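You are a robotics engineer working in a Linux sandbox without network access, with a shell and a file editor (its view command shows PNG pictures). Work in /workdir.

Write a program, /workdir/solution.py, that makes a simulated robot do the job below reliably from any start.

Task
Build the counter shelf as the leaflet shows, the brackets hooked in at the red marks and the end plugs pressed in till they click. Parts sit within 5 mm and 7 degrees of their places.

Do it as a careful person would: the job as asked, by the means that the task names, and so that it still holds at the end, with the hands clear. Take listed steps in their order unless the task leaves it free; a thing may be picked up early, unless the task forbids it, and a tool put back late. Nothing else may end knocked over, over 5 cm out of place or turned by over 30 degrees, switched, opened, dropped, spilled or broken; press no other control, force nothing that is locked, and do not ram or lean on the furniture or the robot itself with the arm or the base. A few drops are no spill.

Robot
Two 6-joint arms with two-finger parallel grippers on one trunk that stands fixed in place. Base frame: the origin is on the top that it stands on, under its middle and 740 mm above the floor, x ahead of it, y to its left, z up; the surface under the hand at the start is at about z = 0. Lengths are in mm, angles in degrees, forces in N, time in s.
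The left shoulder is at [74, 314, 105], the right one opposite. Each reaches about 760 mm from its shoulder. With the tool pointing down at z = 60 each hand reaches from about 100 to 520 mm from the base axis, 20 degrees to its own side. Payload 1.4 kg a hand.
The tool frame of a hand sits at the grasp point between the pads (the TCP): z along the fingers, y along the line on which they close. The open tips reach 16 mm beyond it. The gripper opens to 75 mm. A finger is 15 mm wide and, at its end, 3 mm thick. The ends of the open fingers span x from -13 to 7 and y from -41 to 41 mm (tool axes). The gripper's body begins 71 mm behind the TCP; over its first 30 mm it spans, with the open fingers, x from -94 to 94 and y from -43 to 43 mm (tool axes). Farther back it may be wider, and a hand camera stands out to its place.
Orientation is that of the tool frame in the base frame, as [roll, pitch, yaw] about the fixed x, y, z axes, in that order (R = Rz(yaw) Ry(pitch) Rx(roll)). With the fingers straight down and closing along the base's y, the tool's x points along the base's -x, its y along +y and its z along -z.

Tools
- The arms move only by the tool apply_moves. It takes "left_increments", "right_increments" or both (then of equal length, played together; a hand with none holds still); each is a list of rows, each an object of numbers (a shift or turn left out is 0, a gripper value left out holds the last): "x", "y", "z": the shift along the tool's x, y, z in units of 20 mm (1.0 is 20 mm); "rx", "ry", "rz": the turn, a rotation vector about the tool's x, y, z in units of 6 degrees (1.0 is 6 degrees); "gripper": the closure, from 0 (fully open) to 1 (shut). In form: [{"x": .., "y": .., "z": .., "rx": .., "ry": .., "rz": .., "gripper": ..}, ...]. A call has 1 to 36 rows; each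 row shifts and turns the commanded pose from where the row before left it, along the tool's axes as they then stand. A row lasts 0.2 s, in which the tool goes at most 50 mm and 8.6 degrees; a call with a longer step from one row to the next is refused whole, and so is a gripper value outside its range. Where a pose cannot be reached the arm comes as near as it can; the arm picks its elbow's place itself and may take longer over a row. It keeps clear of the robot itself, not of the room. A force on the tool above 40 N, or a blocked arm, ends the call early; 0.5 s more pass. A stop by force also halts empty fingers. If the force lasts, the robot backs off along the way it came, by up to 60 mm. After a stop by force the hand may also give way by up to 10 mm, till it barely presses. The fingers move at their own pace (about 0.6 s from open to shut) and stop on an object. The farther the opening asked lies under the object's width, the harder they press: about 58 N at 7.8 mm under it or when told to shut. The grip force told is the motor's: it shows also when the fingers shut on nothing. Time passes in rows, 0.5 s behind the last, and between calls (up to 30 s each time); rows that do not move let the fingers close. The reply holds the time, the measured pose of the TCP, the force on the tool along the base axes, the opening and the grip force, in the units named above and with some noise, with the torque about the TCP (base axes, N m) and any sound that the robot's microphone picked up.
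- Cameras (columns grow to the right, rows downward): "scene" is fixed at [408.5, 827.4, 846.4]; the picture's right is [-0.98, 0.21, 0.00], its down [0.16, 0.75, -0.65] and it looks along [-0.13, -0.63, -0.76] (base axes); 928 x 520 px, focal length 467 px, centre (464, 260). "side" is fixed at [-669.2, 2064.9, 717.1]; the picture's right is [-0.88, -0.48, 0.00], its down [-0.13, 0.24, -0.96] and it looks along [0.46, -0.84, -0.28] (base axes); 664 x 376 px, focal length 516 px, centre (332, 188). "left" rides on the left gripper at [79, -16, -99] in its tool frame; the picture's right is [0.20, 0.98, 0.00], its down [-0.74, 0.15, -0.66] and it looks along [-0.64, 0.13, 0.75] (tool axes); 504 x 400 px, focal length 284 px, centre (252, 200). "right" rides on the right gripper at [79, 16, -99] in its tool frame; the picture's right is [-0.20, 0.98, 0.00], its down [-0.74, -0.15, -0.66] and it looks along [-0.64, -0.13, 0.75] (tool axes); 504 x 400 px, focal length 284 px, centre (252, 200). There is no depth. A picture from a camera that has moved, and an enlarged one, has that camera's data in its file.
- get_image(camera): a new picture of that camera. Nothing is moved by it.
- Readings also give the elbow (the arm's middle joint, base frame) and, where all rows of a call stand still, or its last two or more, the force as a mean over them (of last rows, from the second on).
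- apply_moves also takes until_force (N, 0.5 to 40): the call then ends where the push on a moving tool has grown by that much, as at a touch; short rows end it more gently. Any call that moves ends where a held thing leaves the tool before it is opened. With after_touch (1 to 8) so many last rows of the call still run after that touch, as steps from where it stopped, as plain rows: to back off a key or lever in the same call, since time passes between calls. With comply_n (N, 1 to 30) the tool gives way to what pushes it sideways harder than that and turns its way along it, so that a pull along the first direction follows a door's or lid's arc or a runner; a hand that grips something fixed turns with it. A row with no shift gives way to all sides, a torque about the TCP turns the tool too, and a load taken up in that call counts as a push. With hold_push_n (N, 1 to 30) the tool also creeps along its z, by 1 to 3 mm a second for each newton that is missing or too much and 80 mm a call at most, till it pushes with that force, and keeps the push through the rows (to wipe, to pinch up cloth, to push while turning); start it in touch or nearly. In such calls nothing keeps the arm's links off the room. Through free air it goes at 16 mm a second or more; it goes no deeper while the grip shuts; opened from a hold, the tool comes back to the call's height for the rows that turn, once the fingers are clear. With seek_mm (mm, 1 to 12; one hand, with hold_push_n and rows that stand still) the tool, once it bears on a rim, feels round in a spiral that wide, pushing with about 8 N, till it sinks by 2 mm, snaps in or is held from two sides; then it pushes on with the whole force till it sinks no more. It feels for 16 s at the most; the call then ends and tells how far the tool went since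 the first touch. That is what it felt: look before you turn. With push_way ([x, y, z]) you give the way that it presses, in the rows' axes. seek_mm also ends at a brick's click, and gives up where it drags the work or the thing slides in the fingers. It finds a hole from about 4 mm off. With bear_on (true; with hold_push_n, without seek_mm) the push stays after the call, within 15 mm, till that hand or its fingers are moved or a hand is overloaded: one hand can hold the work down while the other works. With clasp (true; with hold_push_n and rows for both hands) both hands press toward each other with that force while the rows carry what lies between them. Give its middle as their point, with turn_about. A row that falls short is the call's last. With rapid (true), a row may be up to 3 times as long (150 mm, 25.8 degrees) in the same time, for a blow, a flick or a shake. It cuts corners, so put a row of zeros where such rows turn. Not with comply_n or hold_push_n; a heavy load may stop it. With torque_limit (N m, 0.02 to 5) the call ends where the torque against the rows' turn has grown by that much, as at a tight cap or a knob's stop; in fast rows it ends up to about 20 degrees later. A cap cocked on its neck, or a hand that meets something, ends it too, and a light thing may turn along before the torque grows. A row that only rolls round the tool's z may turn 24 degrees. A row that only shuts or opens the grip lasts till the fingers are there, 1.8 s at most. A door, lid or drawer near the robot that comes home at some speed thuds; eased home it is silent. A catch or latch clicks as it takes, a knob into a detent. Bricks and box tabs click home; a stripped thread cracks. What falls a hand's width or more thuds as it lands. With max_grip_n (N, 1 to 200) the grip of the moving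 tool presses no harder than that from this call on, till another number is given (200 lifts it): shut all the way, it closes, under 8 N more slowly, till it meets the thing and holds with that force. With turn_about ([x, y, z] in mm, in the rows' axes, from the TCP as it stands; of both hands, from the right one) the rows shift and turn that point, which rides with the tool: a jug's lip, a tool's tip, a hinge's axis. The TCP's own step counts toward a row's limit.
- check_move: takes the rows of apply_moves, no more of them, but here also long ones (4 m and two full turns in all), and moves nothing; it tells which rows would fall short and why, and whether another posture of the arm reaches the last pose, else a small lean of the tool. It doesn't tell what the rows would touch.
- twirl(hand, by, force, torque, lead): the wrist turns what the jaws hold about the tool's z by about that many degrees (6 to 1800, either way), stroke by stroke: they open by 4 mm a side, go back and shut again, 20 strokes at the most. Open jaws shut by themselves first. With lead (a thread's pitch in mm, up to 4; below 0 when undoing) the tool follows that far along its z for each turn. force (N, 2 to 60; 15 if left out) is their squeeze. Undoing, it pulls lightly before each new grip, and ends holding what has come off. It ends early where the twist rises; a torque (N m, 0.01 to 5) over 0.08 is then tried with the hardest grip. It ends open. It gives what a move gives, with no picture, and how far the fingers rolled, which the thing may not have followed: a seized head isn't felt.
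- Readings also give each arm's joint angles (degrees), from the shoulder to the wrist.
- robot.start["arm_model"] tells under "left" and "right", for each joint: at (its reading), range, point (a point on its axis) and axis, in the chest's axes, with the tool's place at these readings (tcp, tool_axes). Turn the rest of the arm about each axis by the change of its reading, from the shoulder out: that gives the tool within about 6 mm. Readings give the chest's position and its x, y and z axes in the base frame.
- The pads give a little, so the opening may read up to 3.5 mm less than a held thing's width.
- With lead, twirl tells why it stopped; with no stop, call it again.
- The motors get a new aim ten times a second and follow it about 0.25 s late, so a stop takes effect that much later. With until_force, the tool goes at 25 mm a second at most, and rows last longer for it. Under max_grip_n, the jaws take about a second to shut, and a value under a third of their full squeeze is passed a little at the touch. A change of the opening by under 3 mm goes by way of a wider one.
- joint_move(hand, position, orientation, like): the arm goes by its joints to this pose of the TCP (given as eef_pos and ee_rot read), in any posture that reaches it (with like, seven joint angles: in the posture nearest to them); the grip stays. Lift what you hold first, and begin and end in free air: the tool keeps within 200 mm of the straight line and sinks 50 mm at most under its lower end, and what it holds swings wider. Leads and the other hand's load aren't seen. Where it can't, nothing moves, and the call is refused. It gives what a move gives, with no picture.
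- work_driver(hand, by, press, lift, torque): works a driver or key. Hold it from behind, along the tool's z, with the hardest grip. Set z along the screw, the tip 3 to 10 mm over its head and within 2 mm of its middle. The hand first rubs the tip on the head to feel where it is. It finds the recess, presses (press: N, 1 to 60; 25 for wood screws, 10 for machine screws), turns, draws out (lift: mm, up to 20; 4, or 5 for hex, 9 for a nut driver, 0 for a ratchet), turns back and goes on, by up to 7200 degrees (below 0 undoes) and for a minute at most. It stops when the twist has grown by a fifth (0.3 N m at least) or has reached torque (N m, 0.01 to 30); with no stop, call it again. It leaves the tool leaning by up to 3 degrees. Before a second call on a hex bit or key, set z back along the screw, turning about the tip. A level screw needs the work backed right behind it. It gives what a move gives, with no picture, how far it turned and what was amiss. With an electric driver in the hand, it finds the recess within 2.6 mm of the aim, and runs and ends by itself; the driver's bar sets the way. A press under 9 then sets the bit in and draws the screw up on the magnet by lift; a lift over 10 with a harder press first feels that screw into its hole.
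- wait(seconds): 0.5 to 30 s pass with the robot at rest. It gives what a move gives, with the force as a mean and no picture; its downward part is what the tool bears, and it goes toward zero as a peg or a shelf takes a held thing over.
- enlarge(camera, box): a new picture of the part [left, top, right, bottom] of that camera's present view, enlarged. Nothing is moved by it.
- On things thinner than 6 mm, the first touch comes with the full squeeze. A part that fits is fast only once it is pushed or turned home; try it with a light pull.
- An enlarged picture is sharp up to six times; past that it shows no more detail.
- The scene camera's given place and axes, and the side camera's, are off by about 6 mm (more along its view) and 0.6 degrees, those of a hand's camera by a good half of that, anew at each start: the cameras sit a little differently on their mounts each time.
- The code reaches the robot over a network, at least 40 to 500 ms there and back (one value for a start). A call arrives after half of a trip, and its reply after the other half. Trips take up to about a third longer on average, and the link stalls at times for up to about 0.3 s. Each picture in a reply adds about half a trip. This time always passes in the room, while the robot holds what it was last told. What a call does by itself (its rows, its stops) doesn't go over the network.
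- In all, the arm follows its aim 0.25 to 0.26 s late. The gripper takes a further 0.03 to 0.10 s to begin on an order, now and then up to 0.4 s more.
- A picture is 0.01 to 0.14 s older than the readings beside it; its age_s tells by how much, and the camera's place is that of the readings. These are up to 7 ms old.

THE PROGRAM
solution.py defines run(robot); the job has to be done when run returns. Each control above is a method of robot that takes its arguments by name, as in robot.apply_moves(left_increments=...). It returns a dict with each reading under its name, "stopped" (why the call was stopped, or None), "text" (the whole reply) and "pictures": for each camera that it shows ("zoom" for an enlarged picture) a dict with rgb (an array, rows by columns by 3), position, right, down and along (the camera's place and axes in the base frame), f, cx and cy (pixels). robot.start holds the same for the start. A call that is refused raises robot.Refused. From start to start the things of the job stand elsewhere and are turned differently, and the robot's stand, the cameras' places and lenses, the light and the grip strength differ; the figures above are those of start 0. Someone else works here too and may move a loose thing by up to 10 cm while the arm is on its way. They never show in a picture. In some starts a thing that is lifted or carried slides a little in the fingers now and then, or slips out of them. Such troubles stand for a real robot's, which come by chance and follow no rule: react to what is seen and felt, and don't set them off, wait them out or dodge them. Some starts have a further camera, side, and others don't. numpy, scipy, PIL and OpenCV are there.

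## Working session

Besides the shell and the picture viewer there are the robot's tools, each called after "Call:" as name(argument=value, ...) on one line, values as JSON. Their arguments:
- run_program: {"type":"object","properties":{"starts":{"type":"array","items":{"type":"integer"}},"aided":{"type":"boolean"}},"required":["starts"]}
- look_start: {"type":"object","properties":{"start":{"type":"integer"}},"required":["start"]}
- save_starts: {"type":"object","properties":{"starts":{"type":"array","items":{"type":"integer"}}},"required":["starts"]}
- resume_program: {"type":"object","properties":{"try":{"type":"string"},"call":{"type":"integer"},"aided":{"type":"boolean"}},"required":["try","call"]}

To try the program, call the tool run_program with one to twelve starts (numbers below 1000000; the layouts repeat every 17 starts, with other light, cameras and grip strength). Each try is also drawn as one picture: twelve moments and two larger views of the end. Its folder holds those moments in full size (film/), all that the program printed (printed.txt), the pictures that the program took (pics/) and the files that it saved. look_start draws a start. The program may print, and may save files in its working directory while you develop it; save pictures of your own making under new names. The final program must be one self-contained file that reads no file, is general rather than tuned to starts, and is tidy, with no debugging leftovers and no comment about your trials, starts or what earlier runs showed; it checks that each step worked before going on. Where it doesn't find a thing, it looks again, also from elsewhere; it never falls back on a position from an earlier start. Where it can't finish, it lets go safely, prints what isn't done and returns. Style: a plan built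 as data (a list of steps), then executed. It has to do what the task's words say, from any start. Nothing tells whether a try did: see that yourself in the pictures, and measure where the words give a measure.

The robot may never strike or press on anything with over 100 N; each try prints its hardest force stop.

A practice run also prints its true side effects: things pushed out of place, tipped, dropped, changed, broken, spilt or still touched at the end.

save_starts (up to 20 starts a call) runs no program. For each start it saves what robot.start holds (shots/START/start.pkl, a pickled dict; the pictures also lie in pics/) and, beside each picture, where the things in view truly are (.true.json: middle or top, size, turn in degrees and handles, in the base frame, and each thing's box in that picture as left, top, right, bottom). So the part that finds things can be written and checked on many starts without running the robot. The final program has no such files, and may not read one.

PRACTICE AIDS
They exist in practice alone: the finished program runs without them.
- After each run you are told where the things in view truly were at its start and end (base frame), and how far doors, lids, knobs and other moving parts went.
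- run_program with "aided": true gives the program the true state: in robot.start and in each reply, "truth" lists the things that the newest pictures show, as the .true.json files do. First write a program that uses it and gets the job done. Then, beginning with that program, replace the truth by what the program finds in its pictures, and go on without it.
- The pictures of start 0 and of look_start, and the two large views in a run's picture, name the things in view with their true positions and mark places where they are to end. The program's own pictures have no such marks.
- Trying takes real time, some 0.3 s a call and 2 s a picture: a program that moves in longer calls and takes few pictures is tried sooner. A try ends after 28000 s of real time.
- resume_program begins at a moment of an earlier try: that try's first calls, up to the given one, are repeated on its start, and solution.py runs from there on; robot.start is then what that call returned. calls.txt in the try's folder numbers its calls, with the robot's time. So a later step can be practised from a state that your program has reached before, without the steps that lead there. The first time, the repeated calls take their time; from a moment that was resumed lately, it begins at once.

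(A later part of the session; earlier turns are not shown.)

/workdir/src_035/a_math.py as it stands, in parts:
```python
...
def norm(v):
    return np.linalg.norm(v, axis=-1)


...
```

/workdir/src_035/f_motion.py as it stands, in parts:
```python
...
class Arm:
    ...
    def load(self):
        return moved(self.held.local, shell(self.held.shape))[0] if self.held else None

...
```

```bash
cd /workdir; cat src/g_world.py
```

```text
# ---------------------------------------------------------------------------
# The world: the robot, the things around it, and looking at them
# ---------------------------------------------------------------------------

def upright_axes(body):
    """The base frame's axes at a body's middle."""
    return shift(*body.middle)


def trunk(margin):
    return [rod_piece((0, 0, 80), (-130, 0, 500), 30 + margin), (np.vstack([ring(0, 0, z, 53 + margin) for z in (0, 72 + margin)]), GREY, 0)]


class World:
    def __init__(self, robot):
        self.robot, self.belief, self.things, self.clicked = robot, Belief(), [], False
        self.lost, self.errors = [], []        # the parts to seek, and all that were not where they seemed to be
        self.mishaps, self.setbacks = [], 0    # in the present step: the legs that went wrong, and all fresh starts
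        self.arms = [Arm(self, "left", 1), Arm(self, "right", -1)]
        self.camera = Body("scene", None, camera_pose(robot.start["pictures"]["scene"]))
        self.lens = Lens(robot.start["pictures"]["scene"], self.camera)
        self.belief.loosen(self.camera, (6, 6, 10, 0.6, 0.6, 0.6))
        self.first_doubt = self.belief.cov.copy()
        plates = [(box((22, 98), (y - 102, y + 102), (0, 4)), GREY, 0) for y in (-300, 300)]
        self.table = Body("table", Shape([(box((-150, 900), 1200, (-40, 0)), WOOD, 0), *plates]))
        self.plates = Body("plates", Shape(plates))
        self.set_guard(11)
        self.furnish(560, box((190, 900), 1200, (0, 105)), layers(((350, 900), (-280, 420), 0), ((485, 900), (-280, 420), 275)))

    def furnish(self, wall, *unexplored):
        """Higher up, where the wrists come, the wall is given a wider berth."""
        boxes = [box((wall, wall + 80), 1200, (0, 900)), box((wall - 18, wall), 1200, (170, 900)), *unexplored]
        self.wall, self.room = wall, Body("room", Shape([(corners, GREY, 0) for corners in boxes] + trunk(0)))

    def set_guard(self, margin):
        """The robot wants some room round its trunk."""
        self.guard = Body("guard", Shape(trunk(margin)))

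    def set_wall(self):
        """The wall stands just behind the trays and the leaflet."""
        behind = {"left tray": 255, "right tray": 255, "leaflet": 125}
        self.furnish(np.median([b.middle[0] + behind[b.name] for b in self.things if b.name in behind]))

    def beyond(self, points):
        """How far points lie outside the work area, which ends a hand's width beside the trays."""
        middle = np.mean([b.middle[1] for b in self.things if b.name in TRAYS])
        return np.max([abs(points[..., 1] - middle) - 570, 40 - points[..., 0], points[..., 0] - self.wall], 0)

    def add(self, kind, T, spread, parent=None):
        body = Body(kind, SHAPES[kind], T, parent)
        self.things.append(body)
        self.belief.loosen(body, spread, upright_axes(body))
        return body

    def find(self, kind):
        return [b for b in self.things if b.name == kind]

    def remove(self, body):
        self.belief.forget(body)
        self.things.remove(body)

    def holder(self, body):
        return next((arm for arm in self.arms if arm.held is body), None)

    def is_built(self, body):
        """Whether it bears another part, or is borne by one."""
        return body.parent in self.things or any(b.parent is body for b in self.things)

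    def blockers(self, arm, without=()):
        """All that an arm must keep clear of."""
        things = [b for b in self.things if b is not arm.held]
        links = solids([b for b in arm.other.links if b not in without]) - (0, 0, 0, 10)
        return np.vstack([links, solids([b for b in [self.table, self.room, self.guard, *things, *arm.other.bodies[:4]] if b not in without])])

    def call(self, name, **arguments):
        """Calls the robot and takes in its reply."""
        try:
            reply = getattr(self.robot, name)(**arguments)
        except self.robot.Refused as refusal:
            raise Barred(f"{name} was refused: {refusal}") from refusal
        self.text = reply["text"]
        for sound in re.findall("snap|click|pop", self.text.partition("heard:")[2]):
            self.clicked = sound != "pop"
        for arm in self.arms if "left_eef_pos" in reply else ():
            before = arm.motors
            arm.read(reply)
            if arm.name + "_increments" in arguments or arm.sweep(arm.motors, before) > 3:
                arm.stirred(before)
            if reply["stopped"]:
                arm.command = arm.reading
            arm.adrift |= bool(reply["stopped"]) or arm.name + " hand out of reach" in self.text
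        for arm in self.arms:
            if arm.held and arm.empty():
                part, arm.held = arm.held, None
                part.anchor = part.pose
                self.belief.attach(part, None)
                raise Lost(part)
        return reply

    def send(self, name, aims, **options):
        """A call with rows that command motor angles."""
        commands = {arm: arm.command for arm in aims}
        rows = {arm.name + "_increments": arm.rows(a) for arm, a in aims.items()}
        try:
            return self.call(name, **rows, **options)
        except Barred:
            name = None
            raise
        finally:
            for arm in aims if name != "apply_moves" else ():
                arm.command = commands[arm]

    def play(self, aims, **options):
        """Commands the motors of one arm or both, row by row."""
        if not all(np.isfinite(a).all() for a in aims.values()):
            raise Barred("out of reach")
        first = 2 + int(max(abs(a[0] - arm.commanded).max() for arm, a in aims.items()) / (7 if options.get("rapid") else 2.5))
        aims = {arm: np.vstack([np.linspace(arm.commanded, a[0], first)[1:-1], a]) for arm, a in aims.items()}
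        count = max(len(a) for a in aims.values())
        shares = np.linspace(0, 1, min(count, 30) + 1)[1:]
        self.send("check_move", {arm: a[np.round(shares * (len(a) - 1)).astype(int)] for arm, a in aims.items()})
        if "fall short" in self.text:
            raise Barred(self.text)
        for rows in np.array_split(np.arange(count), (count + 35) // 36):
            stopped = self.send("apply_moves", {arm: a[np.minimum(rows, len(a) - 1)] for arm, a in aims.items()}, **options)["stopped"]
            if stopped:
                raise Failed(stopped)

    def scenery(self, eye):
        """What can hide things from a camera; eye is an arm or the world itself."""
        robot = [b for arm in self.arms for b in arm.bodies if arm is not eye or b is not arm.wrist]
        return [*self.things, *robot, self.plates]

    def view(self, eye, spot=None, width=None):
        """A new picture, or one enlarged to show a width (mm) around a spot."""
        name = eye.camera.name
        if spot is None:
            return View(self.call("get_image", camera=name)["pictures"][name], eye.camera)
        (pixel,), (depth,) = eye.lens.project([spot])
        size = eye.lens.size * np.clip(width * eye.lens.f / depth / eye.lens.size[1], 0.2, 0.8)
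        corner = np.clip(pixel - size / 2, 0, eye.lens.size - size)
        zoom = self.call("enlarge", camera=name, box=[int(v) for v in (*corner, *(corner + size))])
        return View(zoom["pictures"]["zoom"], eye.camera)

    def digest(self, eye, view, wanted=(), wide=False):
        """Fits what is known to a view, with a wider search for wanted things. Gives the things that it bears out."""
        belief, scene = self.belief, self.scenery(eye)
        shown = [b for b in self.things if b.name != "leaflet" and view.shows(view.project(apply(b.pose, b.shape.point[::5]))[0], -30).any()]
        for body in shown:
            belief.loosen(body, (0.06, 0.03))
        doubts = {b: belief.doubt(b, None if b.parent is None else b.parent) for b in shown}
        known = [b for b in shown if doubts[b] < 2.5 + min(doubts.values())]
        outlines = belief.fit(view, known, scene, wide=wide)
        outlines += [o for body in shown if body not in known for o in belief.fit(view, [body], scene, 0.5, 3, wide=wide and not outlines)]
        seen = {o.body: support([o]) for o in outlines}
        for root in dict.fromkeys(b.chain()[-1] if self.is_built(b) else b for b in wanted):
            group = [b for b in shown if root in b.chain()]
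            for size in (3, 8, 20) if root.name in FIXTURES or (root.shape.radius > 100 and self.holder(root)) else (3, 8):
                before = np.mean([seen.get(b, 0) for b in group]) if root in group else 1
                if before < (0.35 if root.name in FIXTURES else 0.75):
                    start = belief.snapshot()
                    self.unsettle(root, size)
                    found = {o.body: support([o]) for o in belief.fit(view, group, scene, 0.55, 12 if root.name in FIXTURES else 3)}
                    if sum(found.values()) / len(group) > before + (0.25 if root.name in FIXTURES else 0.08):
                        note("re-found", root.name, size, before, *found.values())
                        seen.update(found)
                    else:
                        belief.restore(start)
        return list(seen)

    def unsettle(self, body, size):
        """Allows for a thing having moved by about this many mm."""
        arm = self.holder(body)
        if arm:
            self.belief.loosen(body, size * np.array([1, 0.5, 1, 1.2, 1.2, 1.2] if arm.rough else [1, 0.05, 1, 0.1, 1.2, 0.1]), arm.hand.pose)
        elif body.parent is None:
            tilt = 0.01 if body.name in FIXTURES else 0.2
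            self.belief.loosen(body, size * np.array([1, 1, tilt, tilt, tilt, 40 / (20 + body.shape.radius)]), upright_axes(body))
        else:
            self.belief.loosen(body, (0.6 * size, 30 * size / (20 + body.shape.radius)))

    def look(self, eye, wanted=(), spots=(), width=90):
        """Looks with a camera, and closer at some spots. Gives the things that it saw."""
        seen = self.digest(eye, self.view(eye), wanted) if eye is not self or not len(spots) else []
        blockers = screens([b for b in self.scenery(eye) if b not in wanted])
        for spot in spots:
            if eye.lens.shows(eye.lens.project([spot])[0])[0] and not hidden(eye.camera.pose[:3, 3], spot[None], blockers, 25)[0]:
                unsure = [b for b in wanted if self.holder(b) or not (b in seen or self.is_built(b))]
                unsure = [b for b in unsure if eye is not self or (self.holder(b) and b.shape.radius > 100)]
                seen += self.digest(eye, self.view(eye, spot, width), unsure)
        return seen

    def find_fingers(self, arm):
        """Finds how the hand's camera sits, from where it sees the fingertips."""
        tips = [Body("tip", TIPS[s], shift(y=s * arm.gap / 2), arm.hand) for s in (-1, 1)]
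        view = self.view(arm, apply(arm.hand.pose, (-5, 0, 0)), 100)
        return len(self.belief.fit(view, tips, tips, 0.5)) == 2

    def viewpoints(self, arm, targets, span, rise, ghosts=(), count=40):
        """Free postures in which the arm's camera looks at one of the targets; rise favours those from above."""
        found, others = np.zeros((0, 6)), solids([*arm.other.bodies, *ghosts])
        for spare in (15, 10, 5, 0, -6):
            way = unit(RANDOM.standard_normal((6000, 3)) + (0, 0, rise * (0.5 + spare / 30)))
            eyes = targets[RANDOM.integers(len(targets), size=6000)] + way * RANDOM.uniform(span[0], span[1] + 150 - 10 * spare, (6000, 1))
            q = arm.posture(frame(eyes, -way, RANDOM.standard_normal((6000, 3))) @ turn(x=-17) @ inv(arm.camera.local))
            q = q[(arm.leeway(q) > 3) & (eyes[:, 2] > 60)][:400]
            q = q[arm.room(q, self.blockers(arm), enough=45) > 24 + spare] if len(q) else q
            q = q[arm.room(q, others, enough=65) > 42 + spare] if len(q) else q
            found = np.vstack([found, q])[:count]
            if len(found) > count / 2:
                break
        return found

    def previews(self, arm, q):
        """For each posture, the lens and what would screen its view."""
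        lens, others = copy.copy(arm.lens), screens([b for b in self.scenery(arm) if b not in arm.bodies])
        for T in arm.base.pose @ tool_pose(q):
            lens.camera, hand = Body("camera", None, T @ arm.camera.local), arm.hand_at(T, arm.gap)
            yield lens, [np.vstack(pair) for pair in zip(others, screens(hand[:1] + hand[2:]))]

    def lookouts(self, arm, points, worth):
        """Postures from which the arm's camera sees most of some points, with what that is worth, the best first."""
        q = self.viewpoints(arm, points[RANDOM.choice(len(points), 500, p=worth / worth.sum())], (230, 450), 1.8, count=70)
        q = q[arm.height(q, None) > 105] if len(q) else q
        values = np.array([lens.sight(points, hiding) @ worth for lens, hiding in self.previews(arm, q)]) / (1 + arm.sweep(q, arm.q) / 6000)
        return [(values[k], arm, q[k]) for k in np.argsort(-values)[:3]]

    def vantages(self, arm, spots, bodies, ghosts=()):
        """Postures from which the arm's camera tells where the bodies are at some spots, the best first."""
        q, costs = self.viewpoints(arm, np.vstack([spots, np.mean(spots, 0)]), (130, 330), 0.5, ghosts), []
        for lens, hiding in self.previews(arm, q):
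            cost = 0.0
            for body in bodies:
                at_spot = screws(shift(*min(spots, key=lambda s: norm(s - body.middle))))
                info = at_spot.T @ Outline(lens, body, hiding, 120).evidence()[0] @ at_spot
                spread = np.diag(np.linalg.inv(info + np.eye(6) / 4))
                cost += spread[:3].sum() + 0.5 * spread[3:].sum()
            costs.append(cost)
        return q[np.argsort(np.array(costs) * (1 + arm.sweep(q, arm.q) / 3000))][:3]

    def send_to(self, arm, postures):
        """Moves an arm to the first of some postures that it can get to. Gives whether there was one."""
        for q in postures:
            with contextlib.suppress(Failed):
                arm.go(q)
                return True
        return False
```

```bash
cd /workdir; cat src/i_skills.py src/k_plan.py
```

```text
# ---------------------------------------------------------------------------
# Handling the parts
# ---------------------------------------------------------------------------

def note(*words):
    pass


def park(arm):
    if arm.sweep(arm.q, arm.rest) > 40:
        arm.go(arm.rest)


def approach(arm, T):
    """Moves coarsely to near a pose; the other arm makes way if it must."""
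    goal = arm.posture(arm.stand_off(T))
    if not arm.other.shut and arm.room(goal, solids(arm.other.bodies), load=arm.load(), enough=70)[0] < 65:
        park(arm.other)
        goal = arm.posture(arm.stand_off(T))
    try:
        arm.go(goal)
    except Failed:
        if arm.other.shut or arm.other.sweep(arm.other.q, arm.other.rest) < 40:
            raise
        park(arm.other)
        arm.go(goal)


def reach_for(leg, part):
    """Brings the open fingers round a part, by sight."""
    arm, world = leg.arm, leg.arm.world
    arm.set_gap(leg.grasp.width + leg.spare)
    approach(arm, part.pose @ leg.entry @ shift(z=-BACK))
    world.unsettle(part, 2)
    for attempt in range(3):
        if part not in world.look(arm, [part]):
            world.errors.append(part)
            raise Lost(part)
        miss = difference(part.pose @ leg.entry @ shift(z=8 - BACK), arm.hand.pose)
        note("pre", miss)
        if attempt and norm(miss[:3]) < min(5, 0.28 * leg.spare):
            break
        arm.hover(part.pose @ leg.entry @ shift(z=8 - BACK), pace=4)
    for attempt in range(3):
        miss = arm.hover(part.pose @ leg.entry)
        note("at", miss)
        if norm(miss[:3]) < 2.2 + 0.5 * attempt:
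            break


def rub(arm, T, way, push):
    """Sets the fingertips at a pose and draws them along a way, bearing on with a push."""
    note("low", arm.glide(T, push=push, pace=2, strength=2, fade=4), arm.force)
    note("rub", arm.rub(shift(*way) @ T, push + max(0.4 * norm(push), 0.6) * unit(way), strength=1.5, fade=4), arm.force)


def drag(part, arm, tool, push, way, end):
    note("drag", arm.name, (part.pose @ tool)[:3, 2], part.middle, push, way)
    arm.pinch_air()
    approach(arm, part.pose @ tool @ shift(z=-BACK))
    arm.world.unsettle(part, 2)
    arm.world.look(arm, [part])
    arm.hover(part.pose @ tool @ shift(z=-12))
    rub(arm, part.pose @ tool, way, push)
    part.pose = end
    part.anchor = part.anchor if part.anchor is None else shift(*way / 2) @ part.anchor
    arm.glide(arm.hand.pose @ shift(z=-BACK), pace=4, strength=2, fade=4)


def shut_on(leg, part):
    arm, grasp = leg.arm, leg.grasp
    if grasp.gape:
        rub(arm, shift(z=-3) @ part.pose @ leg.entry, 22 * (part.pose @ grasp.pose)[:3, 2], np.array([0, 0, -1.5]))
    elif grasp.rough:
        arm.set_gap(grasp.width + 9)
        note("low", arm.glide(part.pose @ leg.entry @ shift(z=6), push=(0, 0, -1.5), strength=2, fade=6), arm.force)
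    arm.set_gap(0)
    note("gap", arm.gap, grasp.width)
    if not -4 - 4 * grasp.rough < arm.gap - grasp.width < 2.5 + 8 * grasp.rough:
        arm.set_gap(grasp.width + leg.spare)
        let_go(arm)
        arm.world.errors.append(part)
        raise Lost(part)


def grip(leg, part):
    """Takes hold of a part. It then lies flat between the pads, about where it was."""
    arm, grasp, belief = leg.arm, leg.grasp, leg.arm.world.belief
    shut_on(leg, part)
    off = np.eye(4) if grasp.gape else inv(part.pose @ leg.entry) @ arm.hand.pose
    belief.attach(part, arm.hand)
    part.local = inv(grasp.pose @ shift(off[0, 3], 0, off[2, 3]) @ turn(y=rotvec(off)[1]))
    spread = np.array((1.5, 0.2, 1.5, 0.3, 1.5, 0.3)) * (1 + norm(rotvec(inv(leg.entry) @ grasp.pose)) / 15)
    belief.loosen(part, (3, 0.3, 4, 2, 4, 1) if grasp.gape else (3, 2, 3, 9, 5, 8) if grasp.rough else spread, arm.hand.pose, keep=0)
    arm.held, arm.rough = part, bool(grasp.rough)


def let_go(arm):
    arm.held = None
    if arm.shut:
        arm.set_gap(arm.gap + SPARE)
    for back in (BACK, BACK - 7, BACK - 14):
        with contextlib.suppress(Barred):
            note("back", back, arm.glide(arm.hand.pose @ shift(z=-back), pace=4, strength=2, fade=4))
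            break


def check_hold(arm):
    """Sees how the part lies in the fingers now."""
    part, world = arm.held, arm.world
    world.unsettle(part, 3)
    before = part.local
    view = world.view(arm)
    world.digest(arm, view, [part])
    note("slid", difference(inv(before), inv(part.local)))
    if part.name in FLIPS and part.strayed:
        T, lead = turned_over(part, FLIPS[part.name], [(view, screens([b for b in world.scenery(arm) if b is not part]))])
        if lead > 2:
            part.pose = part.pose @ T
            world.belief.loosen(part, (1, 0.5), keep=0)


def pick(leg, part):
    arm = leg.arm
    reach_for(leg, part)
    grip(leg, part)
    note("lift", arm.glide(shift(z=LIFT) @ arm.hand.pose, pace=4, strength=2.2, fade=4))
    check_hold(arm)


def put_down(arm, T):
    part, belief = arm.held, arm.world.belief
    approach(arm, shift(z=15) @ T @ inv(part.local))
    check_hold(arm)
    arm.hover(shift(z=10) @ T @ inv(part.local))
    note("down", arm.glide(shift(z=-2) @ T @ inv(part.local), push=(0, 0, -1), pace=2))
    belief.attach(part, None)
    part.pose = shift(*part.pose[:2, 3] - T[:2, 3]) @ T
    belief.loosen(part, (3, 3, 0.5, 0.5, 0.5, 3), upright_axes(part), keep=0)
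    part.anchor = part.pose
    let_go(arm)
    arm.world.look(arm, [part])


def set_aside(arm):
    """Lays the part in a hand on a free spot of the table, as flat as the hand allows."""
    part, world, count = arm.held, arm.world, 4000
    lying = np.array(rests(part.name))[RANDOM.integers(part.name != "plug" and part.name != "board", len(rests(part.name)), count)]
    askew = RANDOM.standard_normal((count, 2)) * RANDOM.choice((0, 10, 40), (count, 1))
    x, y, yaw = RANDOM.uniform((130, -560, 0), (480, 660, 360), (count, 3)).T
    places = spun(spun(lying, np.column_stack([x, y, 0 * x, askew, 0 * x]), part.centre), np.outer(yaw, np.eye(6)[5]), part.centre)
    heights = RANDOM.choice((0, 0, 8, 20), count)
    places[:, 2, 3] = heights - (places[:, 2, :3] @ part.shape.corners.T).min(1)
    room = clearance(shell(part.shape), places, solids([world.room] + [b for b in world.things if b is not part]), 40.0)
    holds = Grasp(places @ inv(part.local), np.full(count, arm.gap))
    easy = ease(arm, holds, lift_stations(np.eye(4)), world.blockers(arm, arm.other.bodies)) * (room > 15)
    easy *= world.beyond(moved(places, part.shape.corners[:, [0, 1, 2, 2]])).max(1) < 0
    if not easy.any():
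        raise Failed(f"no room to put the {part.name} down")
    put_down(arm, places[np.where(easy > 0, 0.3 * easy + room / 80 - norm(askew) / 20 - heights / 10 - stretch(arm, holds.pose), -99).argmax()])


def hand_over(leg, part):
    taker, giver = leg.arm, leg.arm.other
    approach(giver, leg.at @ inv(part.local))
    check_hold(giver)
    note("offer", giver.hover(leg.at @ inv(part.local), pace=5, fade=6))
    reach_for(leg, part)
    giver.held = None    # the taker's fingers may well pull it free
    try:
        grip(leg, part)
    except (Failed, Lost):
        giver.held = part
        raise
    taker.world.play({arm: arm.aim(arm.q)[None] for arm in (taker, giver)}, rapid=True)
    let_go(giver)
    check_hold(taker)
    park(giver)


def take(leg, part):
    """Does one leg of a journey. Gives whether the part then lies in the hand as planned."""
    note("leg", leg.arm.name, leg.grasp.pose[:3, 3], leg.grasp.pose[:3, 2], leg.grasp.pose[:3, 0], leg.grasp.width, leg.grasp.firmness, leg.spare, norm(rotvec(inv(leg.entry) @ leg.grasp.pose)))
    if leg.rests:
        put_down(leg.arm.world.holder(part), leg.at)
    if leg.at is not None and not leg.rests:
        hand_over(leg, part)
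    elif not leg.arm.held:
        pick(leg, part)
    off = difference(inv(part.local), leg.grasp.pose)
    return norm(off[:3]) < 5 and norm(off[3:]) < 4


def site(step, supports):
    """Where a step's part belongs, from the parts that bear it."""
    T = supports[0].pose
    if len(supports) == 2:
        U = supports[1].pose
        up = T[:3, 2] + U[:3, 2]
        along = unit(U[:3, 3] - T[:3, 3])
        T = frame((T[:3, 3] + U[:3, 3]) / 2, up - (up @ along) * along, np.cross(up, along))
    return T @ shift(*step.offset)


def bearer(supports):
    """The part that a fitted one goes along with."""
    return supports[0].chain()[0 if len(supports) == 1 else -1]


def is_seated(part, place):
    spec = PARTS[part.name]
    points = np.vstack([spec.keys, part.centre])
    return any(abs(apply(inv(place @ turn(z=angle)) @ part.pose, points) - points).max() < 4.8 for angle in spec.turns)


class Fitting:
    """Puts the part in a hand into its place, watched by all cameras that see it."""

    def __init__(self, arm, step, supports, place):
        self.arm, self.world, self.part, self.step, self.supports = arm, arm.world, arm.held, step, supports
        self.spec, self.turn = PARTS[step.kind], turn(z=180 * ((inv(site(step, supports)) @ place)[0, 0] < 0))
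        self.eyes = [arm, arm.world]

    def goal(self, stage):
        """The part's pose at a stage of the way, or in its place (None)."""
        return site(self.step, self.supports) @ self.turn @ shift(*() if stage is None else self.spec.way[stage][0])

    def tool(self, stage):
        return self.goal(stage) @ inv(self.part.local)

    def miss(self, stage):
        """How far the key points are from a stage of the way, along the part's axes."""
        return abs(apply(inv(self.goal(stage)) @ self.part.pose, self.spec.keys) - self.spec.keys).max(0)

    def spots(self):
        return apply(self.goal(None), self.step.spots)

    def look(self):
        bodies = [self.part, *self.supports]
        return [b for eye in self.eyes for b in self.world.look(eye, bodies, self.spots())]

    def doubt(self):
        """How unsure the key points are, each against the nearest part that is to bear it."""
        keys = self.spec.keys
        nearest = np.argmin([norm(apply(self.part.pose, keys) - b.middle) for b in self.supports], 0)
        return np.max([self.world.belief.spreads(self.part, self.supports[k], keys[nearest == k]) for k in set(nearest)], 0)

    def call_watcher(self):
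        """Brings the other hand's camera to where it sees most."""
        arm, watcher, world = self.arm, self.arm.other, self.world
        ghosts = [b for k in range(len(self.spec.way)) for b in arm.ghost(arm.posture(self.tool(k)))] if arm.held else []
        ghosts += arm.ghost(arm.posture(self.tool(None) @ shift(z=-BACK)), 75) if arm.held else []
        if world.send_to(watcher, world.vantages(watcher, self.spots(), [self.part, *self.supports], ghosts)):
            self.eyes = [watcher, arm, world]
        note("watcher", watcher in self.eyes)

    def line_up(self, offset):
        for attempt in range(7):
            self.arm.hover(self.goal(0) @ shift(*offset) @ inv(self.part.local), fade=10 if attempt < 3 else 16)
            if attempt < 2 or attempt % 2:
                self.look()
            miss = abs(apply(inv(self.goal(0) @ shift(*offset)) @ self.part.pose, self.spec.keys) - self.spec.keys).max(0)
            note("miss", miss, "doubt", self.doubt())
            if (miss < np.array(self.spec.slack) * (1 + 0.1 * attempt)).all():
                return

    def back_out(self, stage):
        for back in range(stage - 1, -1, -1):
            self.arm.glide(self.tool(back), pace=2, strength=2.3, fade=5)

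    def caught(self):
        return self.miss(None).max() < self.spec.caught

    def advance(self, stage, effort):
        """Moves on to a stage, and gives whether the part got there."""
        _, push, near = self.spec.way[stage]
        with contextlib.suppress(Failed):
            self.arm.glide(self.tool(stage), push=self.goal(None)[:3, :3] @ np.multiply(push, (1, 1, effort)), pace=2, strength=2.3, fade=7)
        self.world.unsettle(self.part, 1)
        self.look()
        note("stage", stage, effort, self.miss(stage), self.arm.force)
        return self.miss(stage).max() < near or self.world.clicked or self.caught()

    def feel_about(self):
        """Bears lightly on the rim of the opening and rubs to and fro, for the part to find its way in."""
        start, side = self.tool(0), self.goal(0)[:3, 0]
        ahead = unit(self.tool(1)[:3, 3] - start[:3, 3])
        T = shift(*ahead * (ahead @ (self.arm.hand.pose - start)[:3, 3])) @ start
        zigzag = np.array([(-3, 0), (3, 0), (3, 2), (-3, 2), (-3, -2), (3, -2)]) @ [side, np.cross(ahead, side)]
        with contextlib.suppress(Failed):
            note("feel", self.arm.rub(T, 1.5 * ahead, via=shifts(zigzag) @ T, pace=0.7, strength=2, fade=2), self.arm.force)

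    def push_in(self):
        """Follows the way. Where it is held up, it comes back out and gives False."""
        last = len(self.spec.way) - 1
        for stage in range(last if self.caught() else 1, last + 1):
            there = self.advance(stage, 1)
            if not there and stage == 1:
                self.feel_about()
            if not (there or (stage in (1, last) and self.advance(stage, 2))):
                self.back_out(stage)
                return False
        return True

    def release(self):
        """Lets go, and gives whether the part then sits in its place."""
        world, part = self.world, self.part
        world.belief.attach(part, bearer(self.supports))
        held = part.local
        let_go(self.arm)
        for again in (False, True):
            if again:
                self.call_watcher()
            part.local = held
            away = difference(part.pose, self.goal(None), part.centre)[:3]
            part.pose = blend(part.pose, self.goal(None), 0.5)
            world.belief.loosen(part, (1 + again, (1 + again) * 60 / (40 + part.shape.radius)), keep=0)
            world.belief.loosen(part, (0, 0, 0.4 * norm(away), 0, 0, 0))
            seen = self.look()
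            note("final", self.miss(None), difference(part.pose, self.goal(None)), part in seen)
            if part in seen and is_seated(part, self.goal(None)):
                return True
        world.belief.attach(part, None)
        if part not in seen:
            raise Lost(part)
        return False

    def press(self):
        """Presses on the part's top with shut fingers, ever harder till it has clicked."""
        arm, world, up = self.arm, self.world, self.goal(None)[:3, 2]
        arm.pinch_air()
        tip = min(grid((-6, 6), 0, 15), key=lambda point: arm.hand.pose[:3, :3] @ point @ up)
        T = shift(*apply(self.part.pose, (0, 0, 14)) - apply(arm.hand.pose, tip)) @ arm.hand.pose
        arm.hover(shift(*9 * up) @ T)
        arm.glide(shift(*-2 * up) @ T, push=-2 * up, pace=2, strength=2, fade=4)
        q, sideways = arm.q, np.zeros(3)
        for force in (6, 10, 14, 18, 22, 26):
            if force < 15 or not world.clicked:
                world.play({arm: np.linspace(joints(arm.command), arm.aim(q, -force * up - sideways) + arm.bias, 5)[1:]}, rapid=True)
                sideways += 0.5 * ((arm.force @ up) * up - arm.force)
                note("press", force, arm.force, world.clicked)
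        world.play({arm: np.linspace(joints(arm.command), arm.aim(q), 8)[1:]}, rapid=True)
        arm.glide(shift(*9 * up) @ T @ shift(z=-20), pace=4, strength=2, fade=4)
        return world.clicked

    def prepare(self, attempt):
        """Lines the part up before its place, with more care at each attempt."""
        for body in [self.part, self.supports[0].chain()[-1]] if attempt else self.supports:
            self.world.unsettle(body, 0.7 + min(attempt, 2))
        self.look()
        note("first", self.miss(0), "doubt", self.doubt())
        if attempt or (self.doubt() > 0.4 * np.array(self.spec.slack)).any():
            self.call_watcher()
            self.look()
        self.line_up(RANDOM.standard_normal(3) * np.minimum(self.spec.slack, 1.5) * 0.25 * max(0, attempt - 1))

    def run(self):
        arm, part = self.arm, self.part
        self.world.clicked = False
        approach(arm, self.tool(0))
        check_hold(arm)
        for attempt in range(4):
            if not self.caught():
                self.prepare(attempt)
            if self.push_in():
                again = Leg(arm, Grasp(inv(part.local), arm.gap + 0.5), inv(part.local))
                if self.release():
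                    return
                reach_for(again, part)
                grip(again, part)
                if not self.caught():
                    self.back_out(len(self.spec.way))
        raise Failed(f"the {self.step.name} doesn't go in")
# ---------------------------------------------------------------------------
# The plan
# ---------------------------------------------------------------------------

def in_the_way(world, part):
    """Whether a long part lies so close to another loose one that it had better go first."""
    others = [b for b in world.things if b.name in ("bracket", "board", "rail") and b.name != part.name and not world.is_built(b)]
    return part.name in ("board", "rail") and bool(others) and clearance(shell(part.shape), part.pose, solids(others), 30.0)[0] < 26


def choose(world, step, place, built):
    """The best trip to a place for any of the loose parts."""
    world.set_wall()
    parts = [b for b in world.find(step.kind) if b not in built.values()]
    parts = sorted([b for b in parts if world.holder(b)] or parts, key=lambda b: norm(b.middle - place[:3, 3]) - 1000 * in_the_way(world, b))
    best = Trip(np.inf, np.inf, parts[RANDOM.integers(len(parts))])
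    for margin in (11, 5, 0):
        if best.cost > ASIDE - 2:
            world.set_guard(margin)
            for part in parts:
                if best.cost > 1:
                    trip = Journey(world, part, place).best()
                    note(part.middle, trip.cost, trip.taking, [leg.arm.name for leg in trip.legs])
                    best = min(best, trip._replace(cost=trip.cost - 1.5 * in_the_way(world, part)), key=lambda t: t[:2])
    return best


def fetch(world, trip):
    """Gets a part into the hand that is to fit it, and gives whether it lies there as planned.

    A part that is hard to take is first drawn into the open, and one that can't be brought to its place is set aside.
    """
    part = trip.part
    drawing = trip.taking > 1.9 + 0.25 * world.setbacks and Drags(world, part).best(trip.taking - 0.7)
    if drawing:
        drag(part, *drawing)
    if drawing or not trip.legs:
        raise Lost(part)
    for leg in trip.legs:
        world.mishaps.append(leg)
        planned = take(leg, part)
        world.mishaps.pop()
        if not planned:
            return False
    if trip.place is None:
        set_aside(leg.arm)
        raise Lost(part)
    return True


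def fit_part(world, step, built):
    """Brings a part to its place and puts it in, unless one sits there already."""
    supports = [built[name] for name in step.on]
    place = site(step, supports)
    for part in world.find(step.kind):
        if not world.holder(part) and is_seated(part, place):
            world.belief.attach(part, bearer(supports))
            built[step.name] = part
            return
    trip = choose(world, step, place, built)
    if not fetch(world, trip):
        return
    leg = trip.legs[-1]
    world.mishaps.append(leg)
    fitting = Fitting(leg.arm, step, supports, trip.place)
    fitting.run()
    built[step.name] = trip.part
    if step.kind == "plug" and not any(fitting.press() for _ in range(3)):
        print(f"The {step.name} is in, but no click was heard.")
    for arm in (leg.arm.other, leg.arm):
        park(arm)


# on: the steps whose parts bear this one; offset: its place from them; spots: what to watch, from its place
Step = collections.namedtuple("Step", "name action kind on offset spots", defaults=[(), None, None])
FOOT, HOOKS, STEM = grid(0, 0, 56), grid(0, -5, -15), grid(0, 0, 5)
ENDS, PEGS = grid((-SOCKET_X, SOCKET_X), -10, 5), grid((-PEG_X, PEG_X), 0, 4)
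PLAN = [
    Step("plinth", set_plinth, "plinth"),
    Step("left upright", fit_part, "upright", ["plinth"], (-SOCKET_X, SOCKET_Y, PLINTH_TOP), FOOT),
    Step("right upright", fit_part, "upright", ["plinth"], (SOCKET_X, SOCKET_Y, PLINTH_TOP), FOOT),
    Step("lower left bracket", fit_part, "bracket", ["left upright"], (0, -10, 102), HOOKS),
    Step("lower right bracket", fit_part, "bracket", ["right upright"], (0, -10, 102), HOOKS),
    Step("lower board", fit_part, "board", ["lower left bracket", "lower right bracket"], (0, -50, 0), ENDS),
    Step("lower rail", fit_part, "rail", ["lower board"], (0, HOLE_Y, BOARD), PEGS),
    Step("upper left bracket", fit_part, "bracket", ["left upright"], (0, -10, 230), HOOKS),
    Step("upper right bracket", fit_part, "bracket", ["right upright"], (0, -10, 230), HOOKS),
    Step("upper board", fit_part, "board", ["upper left bracket", "upper right bracket"], (0, -50, 0), ENDS),
    Step("upper rail", fit_part, "rail", ["upper board"], (0, HOLE_Y, BOARD), PEGS),
    Step("left plug", fit_part, "plug", ["left upright"], (0, 0, 280), STEM),
    Step("right plug", fit_part, "plug", ["right upright"], (0, 0, 280), STEM),
]
ATTEMPTS, SETBACKS = 30, 14


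def get_ready(world):
    """Lifts the hands clear, and finds how their cameras sit."""
    for arm in world.arms:
        world.play({arm: arm.paced([arm.q, arm.posture(shift(z=45) @ arm.hand.pose)])})
        found = world.find_fingers(arm)
        park(arm)
        arm.realign()
        if not found:
            world.find_fingers(arm)


def recover(world, lost=(), clear=()):
    """After a mishap: puts down held parts of the kinds to clear and takes free hands away. Gives the parts to seek."""
    lost = list(lost)

    def attempt(action, *arguments):
        try:
            action(*arguments)
        except Failed:
            pass
        except Lost as loss:
            lost.extend(loss.args)

    attempt(lambda: world.call("wait", seconds=0.5))
    for arm in world.arms:
        if arm.held and arm.held.name in clear:
            lost.append(arm.held)
            attempt(set_aside, arm)
    for arm in world.arms:
        if arm.shut and not arm.held:
            attempt(let_go, arm)
    lost = [b for b in world.things if b in lost and not world.holder(b) and not world.is_built(b)]
    for arm in world.arms * 2:
        if not arm.held:
            attempt(park, arm)
    fixtures = [b for b in world.things if b.name in FIXTURES[:3] and b not in lost]
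    for eye in (world, *world.arms):
        attempt(world.look, eye, fixtures)
    for part in lost:
        if part in world.things:
            world.remove(part)
    world.lost += lost
    return lost


def do_step(world, step, built):
    """Tries a step till it is done. Gives whether it is."""
    lost, closely, world.setbacks, world.mishaps = [], False, 0, []
    for attempt in range(ATTEMPTS):
        note("=====", step.name, attempt)
        try:
            if lost or all(b in built.values() for b in world.find(step.kind)):
                Survey(world, closely).complete()
                lost = []
                for arm in world.arms:
                    park(arm)
            closely = all(b in built.values() for b in world.find(step.kind)) and not closely and bool(built)
            if all(b in built.values() for b in world.find(step.kind)):
                world.setbacks += 2
                raise Failed(f"no {step.kind} is to be seen")
            step.action(world, step, built)
        except (Failed, Lost) as failure:
            note("FAILED", failure)
            world.setbacks += 1
            lost = recover(world, failure.args if isinstance(failure, Lost) else (), ("upright", "rail", "plug") * (world.setbacks % 4 == 0))
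        if step.name in built or world.setbacks >= SETBACKS:
            break
    return step.name in built


def run(robot):
    world, built = World(robot), {}
    try:
        get_ready(world)
        all(do_step(world, step, built) for step in PLAN)
    except Failed as failure:
        print("Stopped:", failure)
    finally:
        recover(world, clear=PARTS)
        undone = [step.name for step in PLAN if step.name not in built]
        print("Not done: " + ", ".join(undone) + "." if undone else "The shelf is built.")
```

```bash
cd /workdir; cat dev/h.py; cat dev/h35.py; ls runs | tail -30
```

```text
# dev harness: builds prog from src, logs to log.txt, saves overlays and checkpoints
import os
os.environ['OMP_NUM_THREADS']='1'
import sys,json,pickle,time,glob,traceback,types
prog=types.ModuleType('prog');sys.modules['prog']=prog
for _f in sorted(glob.glob('/workdir/src/[a-y]_*.py')): exec(compile(open(_f).read(),_f,'exec'),prog.__dict__)
globals().update({k:v for k,v in prog.__dict__.items() if not k.startswith('__')})
cv2.setNumThreads(1)
_l=open('/workdir/dev/lib.py').read();exec(_l[_l.index('np.set_print'):])
START=int(os.getcwd().split('start')[-1]) if 'start' in os.getcwd() else 0
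LOG=open('log.txt','a',buffering=1);TXT=open('text.txt','a',buffering=1);TRU=open('truth.txt','a',buffering=1);ST=dict(calls=0,clock=0,pic=0,cpu=time.process_time())
def fmt(w):
    if isinstance(w,(float,np.floating)): return f'{w:.2f}'
    if isinstance(w,np.ndarray): return '['+' '.join(f'{v:.1f}' for v in w.ravel())+']'
    return str(w)
def note(*w): print(f"{ST['clock']:5.0f} c{ST['calls']}",*map(fmt,w),file=LOG)
prog.note=note;Body.strayed=False
class Proxy:
    def __init__(s,r): s.r=r;s.start=r.start;s.Refused=r.Refused;s.last=r.start
    def __getattr__(s,n):
        def f(**k):
            if ST['clock']>ST.get('cap',3000): raise TimeoutError('cap')
            ST['calls']+=1;r=getattr(s.r,n)(**k);ST['clock']=r.get('clock',ST['clock']);s.last=r
            print(ST['calls'],n,r['text'].replace('\n',' | '),file=TXT)
            if 'out of reach' in r['text'] or (n=='check_move' and 'short' in r['text'] and not globals().get('re')): note('REACH',n,[l[:200] for l in r['text'].split('\n') if 'reach' in l or 'short' in l])
            if 'truth' in r: print(ST['calls'],json.dumps([(t['name'],t.get('centre'),t.get('yaw'),t.get('tilt')) for t in r['truth']]),file=TRU)
            if r.get('stopped'): note('STOPPED',n,r['stopped'])
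            for ln in r['text'].split('\n'):
                if any(w in ln.lower() for w in('click','thud','sound','crack')): note('SOUND',ln[:150])
            return r
        return f
_fit=Belief.fit;SEEN=[]
def fit(self,view,bodies,*a,**k):
    o=_fit(self,view,bodies,*a,**k);SEEN.extend(o);return o
Belief.fit=fit
def overlay(view,outl,tag=''):
    ST['pic']+=1;im=draw(view,outl);os.makedirs('o',exist_ok=True)
    cv2.imwrite(f"o/{ST['pic']:03}r.jpg",view.rgb[:,:,::-1].astype(np.uint8),[1,96]);pickle.dump(dict(f=view.f,c=view.centre,C=view.camera.pose,b=[(o.body.name,o.body.pose) for o in outl]),open(f"o/{ST['pic']:03}.pkl",'wb'))
    cv2.putText(im,f"{ST['pic']} {view.camera.name} {tag}",(4,14),0,.5,(255,255,0),1);cv2.imwrite(f"o/{ST['pic']:03}.jpg",im[:,:,::-1],[1,90])
_dig=World.digest
def digest(self,eye,view,wanted=(),*a,**k):
    SEEN.clear();t=time.process_time();seen=_dig(self,eye,view,wanted,*a,**k);overlay(view,SEEN)
    note(f"  pic{ST['pic']}",view.camera.name,f'{time.process_time()-t:.1f}s',' '.join(f"{'*' if o.body in wanted else ''}{o.body.name[:3]}{support([o]):.1f}" for o in SEEN),*['MISS '+b.name for b in wanted if b not in seen])
    return seen
World.digest=digest
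_play=World.play;REC=[]
def play(self,aims,**k):
    try: _play(self,aims,**k)
    finally:
        for a,x in aims.items():
            REC.append((ST['calls'],a.name,a.held and a.held.name,bool(k.get('rapid')),x[-1],a.motors,a.force,a.held and a.held.local))
            note('    mv',a.name[0],len(x),'lag',a.motors-x[-1],'F',a.force)
World.play=play
NAMED={**{('S',k):v for k,v in SHAPES.items()},**{('F',k):v for k,v in FINGERS.items()},('P',0):PALM};IDS={id(v):k for k,v in NAMED.items()}
def save(name,*state):
    class P(pickle.Pickler):
        def persistent_id(s,o): return ('R',0) if isinstance(o,Proxy) else IDS.get(id(o))
    P(open(f'ck_{name}.pkl','wb')).dump((dict(ST),state));note('CHECKPOINT',name,'cpu',time.process_time()-ST['cpu'])
def restore(path,robot):
    class U(pickle.Unpickler):
        def persistent_load(s,k): return robot if k==('R',0) else NAMED[k]
    st,state=U(open(path,'rb')).load();st.pop('cpu');ST.update(st);return state
_step=prog.do_step
def do_step(W,step,built):
    save(PLAN.index(step),W,built);return _step(W,step,built)
prog.do_step=do_step
_rec=prog.recover
def recover(W,*a,**k):
    e=sys.exc_info()[1]
    if e: note('   why',type(e).__name__,[getattr(x,'name','') for x in e.args],[f.name for f in traceback.extract_tb(e.__traceback__)][1:])
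    return _rec(W,*a,**k)
prog.recover=recover
def compare(W):
    tb=truth_bodies(json.load(open(f'/workdir/shots/truth{START%17}.json')));out=[]
    for b in W.things:
        o=min([t for t in tb if t.name==b.name] or [b],key=lambda t:norm(t.middle-b.middle))
        out.append(f"{b.name[:3]}{norm(o.middle-b.middle):.0f}/{min(norm(rotvec(inv(o.pose@turn(z=a))@b.pose)) for a in (PARTS[b.name].turns if b.name in PARTS else (0,))):.0f}")
    note('COMPARE',*out)
_comp=Survey.complete
def complete(S,*a,**k):
    t=time.process_time();first=not S.world.things;r=_comp(S,*a,**k);note('SURVEY rounds',S.round+1,'missing',S.missing(),'cpu',time.process_time()-t)
    if first: compare(S.world)
    return r
Survey.complete=complete
def resume(robot,path):
    W,built=restore(path,robot)
    try: all(do_step(W,s,built) for s in PLAN if s.name not in built)
    finally: recover(W,clear=PARTS)
def main(robot): prog.run(robot)
def run(robot):
    try: main(Proxy(robot))
    except Exception: note(traceback.format_exc())
    import resource
    pickle.dump(REC,open('rec.pkl','wb'));note('END cpu',time.process_time()-ST['cpu'],'MB',resource.getrusage(0).ru_maxrss//1024)
# full run; the first plug is let fall once on its way up, to practise finding it again
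exec(open('/workdir/dev/h.py').read())
_app=prog.approach
def approach(arm,T):
    part=arm.held
    if part and part.name=='plug' and T[2,3]>270 and not ST.get('dropped') and ST['clock']<1900:
        ST['dropped']=1;W=arm.world;aims=arm.paced(arm.route(arm.posture(arm.stand_off(T)),22));k=max(2,int(len(aims)*RANDOM.uniform(.5,1)))
        W.play({arm:aims[:k]});arm.held=None;W.belief.attach(part,None);part.anchor=part.pose;note('TESTDROP from',part.middle)
        W.call('apply_moves',**{arm.name+'_increments':[{'gripper':0.}]});arm.shut=False
        raise Lost(part)
    return _app(arm,T)
prog.approach=approach
033_start120
033_start121
033_start122
033_start124
033_start125
033_start130
033_start132
033_start134
034_start137
034_start140
034_start141
034_start142
034_start143
034_start144
034_start145
034_start146
034_start148
034_start150
034_start151
034_start152
035_start153
035_start154
035_start155
035_start156
035_start158
035_start159
035_start160
035_start162
035_start164
035_start166
```

```bash
cd /workdir; export OMP_NUM_THREADS=1; cat > /tmp/a.py <<'E'
import pickle,glob,numpy as np
np.set_printoptions(precision=1,suppress=True,linewidth=200)
for d in sorted(glob.glob('runs/03[345]_*')):
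    try: R=pickle.load(open(d+'/rec.pkl','rb'))
    except Exception as e: continue
    s=d[5:]
    for a in ('left','right'):
        r=[x for x in R if x[1]==a]
        lag=np.array([abs(x[5]-x[4]) for x in r]); F=np.array([np.linalg.norm(x[6]) for x in r])
        big=(lag/np.array([1.5,2.5,2.5,3.5,3,3])).max(1)>1
        # longest run of big
        best=0;cur=0;at=0
        for i,b in enumerate(big):
            cur=cur+1 if b else 0
            if cur>best: best=cur;at=r[i][0]
        s+=f'  {a} n={len(r)} big={big.sum()} longest={best}@{at}'
    print(s)
E
python3 /tmp/a.py
```

```text
033_start119  left n=171 big=11 longest=3@991  right n=149 big=7 longest=1@8
033_start120  left n=180 big=11 longest=3@1473  right n=256 big=15 longest=3@1572
033_start121  left n=154 big=9 longest=3@80  right n=148 big=7 longest=3@1125
033_start122  left n=149 big=13 longest=3@849  right n=120 big=7 longest=3@954
033_start124  left n=186 big=30 longest=3@1300  right n=235 big=15 longest=1@10
033_start125  left n=172 big=11 longest=2@486  right n=171 big=9 longest=1@10
033_start130  left n=156 big=10 longest=2@133  right n=311 big=5 longest=2@1240
033_start132  left n=169 big=7 longest=3@993  right n=151 big=16 longest=3@117
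033_start134  left n=24 big=4 longest=1@2  right n=31 big=3 longest=1@72
034_start137  left n=143 big=7 longest=3@1008  right n=181 big=16 longest=3@1114
034_start140  left n=139 big=7 longest=3@727  right n=213 big=17 longest=3@1012
034_start141  left n=150 big=10 longest=3@1094  right n=181 big=12 longest=3@760
034_start142  left n=211 big=7 longest=1@2  right n=249 big=28 longest=4@1332
034_start143  left n=142 big=8 longest=3@779  right n=106 big=7 longest=2@862
034_start144  left n=182 big=8 longest=3@1170  right n=213 big=12 longest=3@1337
034_start145  left n=145 big=6 longest=3@991  right n=154 big=6 longest=2@1121
034_start146  left n=208 big=12 longest=3@1348  right n=193 big=16 longest=4@127
034_start148  left n=169 big=12 longest=3@1127  right n=163 big=14 longest=3@1246
034_start150  left n=207 big=14 longest=3@1131  right n=118 big=4 longest=1@10
034_start151  left n=98 big=3 longest=1@2  right n=219 big=21 longest=6@886
034_start152  left n=240 big=5 longest=3@802  right n=158 big=8 longest=3@1259
035_start153  left n=208 big=12 longest=4@1129  right n=188 big=9 longest=1@8
035_start154  left n=209 big=10 longest=3@1064  right n=191 big=6 longest=1@10
035_start155  left n=238 big=11 longest=3@1004  right n=172 big=21 longest=6@1383
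035_start156  left n=209 big=11 longest=3@1070  right n=150 big=8 longest=3@1220
035_start158  left n=174 big=8 longest=3@1270  right n=236 big=8 longest=3@1351
035_start159  left n=182 big=26 longest=10@478  right n=193 big=15 longest=4@89
035_start160  left n=176 big=15 longest=3@956  right n=234 big=20 longest=3@324
035_start162  left n=249 big=6 longest=3@1173  right n=163 big=10 longest=2@852
035_start164  left n=151 big=5 longest=3@1008  right n=160 big=10 longest=3@1097
035_start166  left n=208 big=28 longest=3@202  right n=245 big=99 longest=70@1565
```

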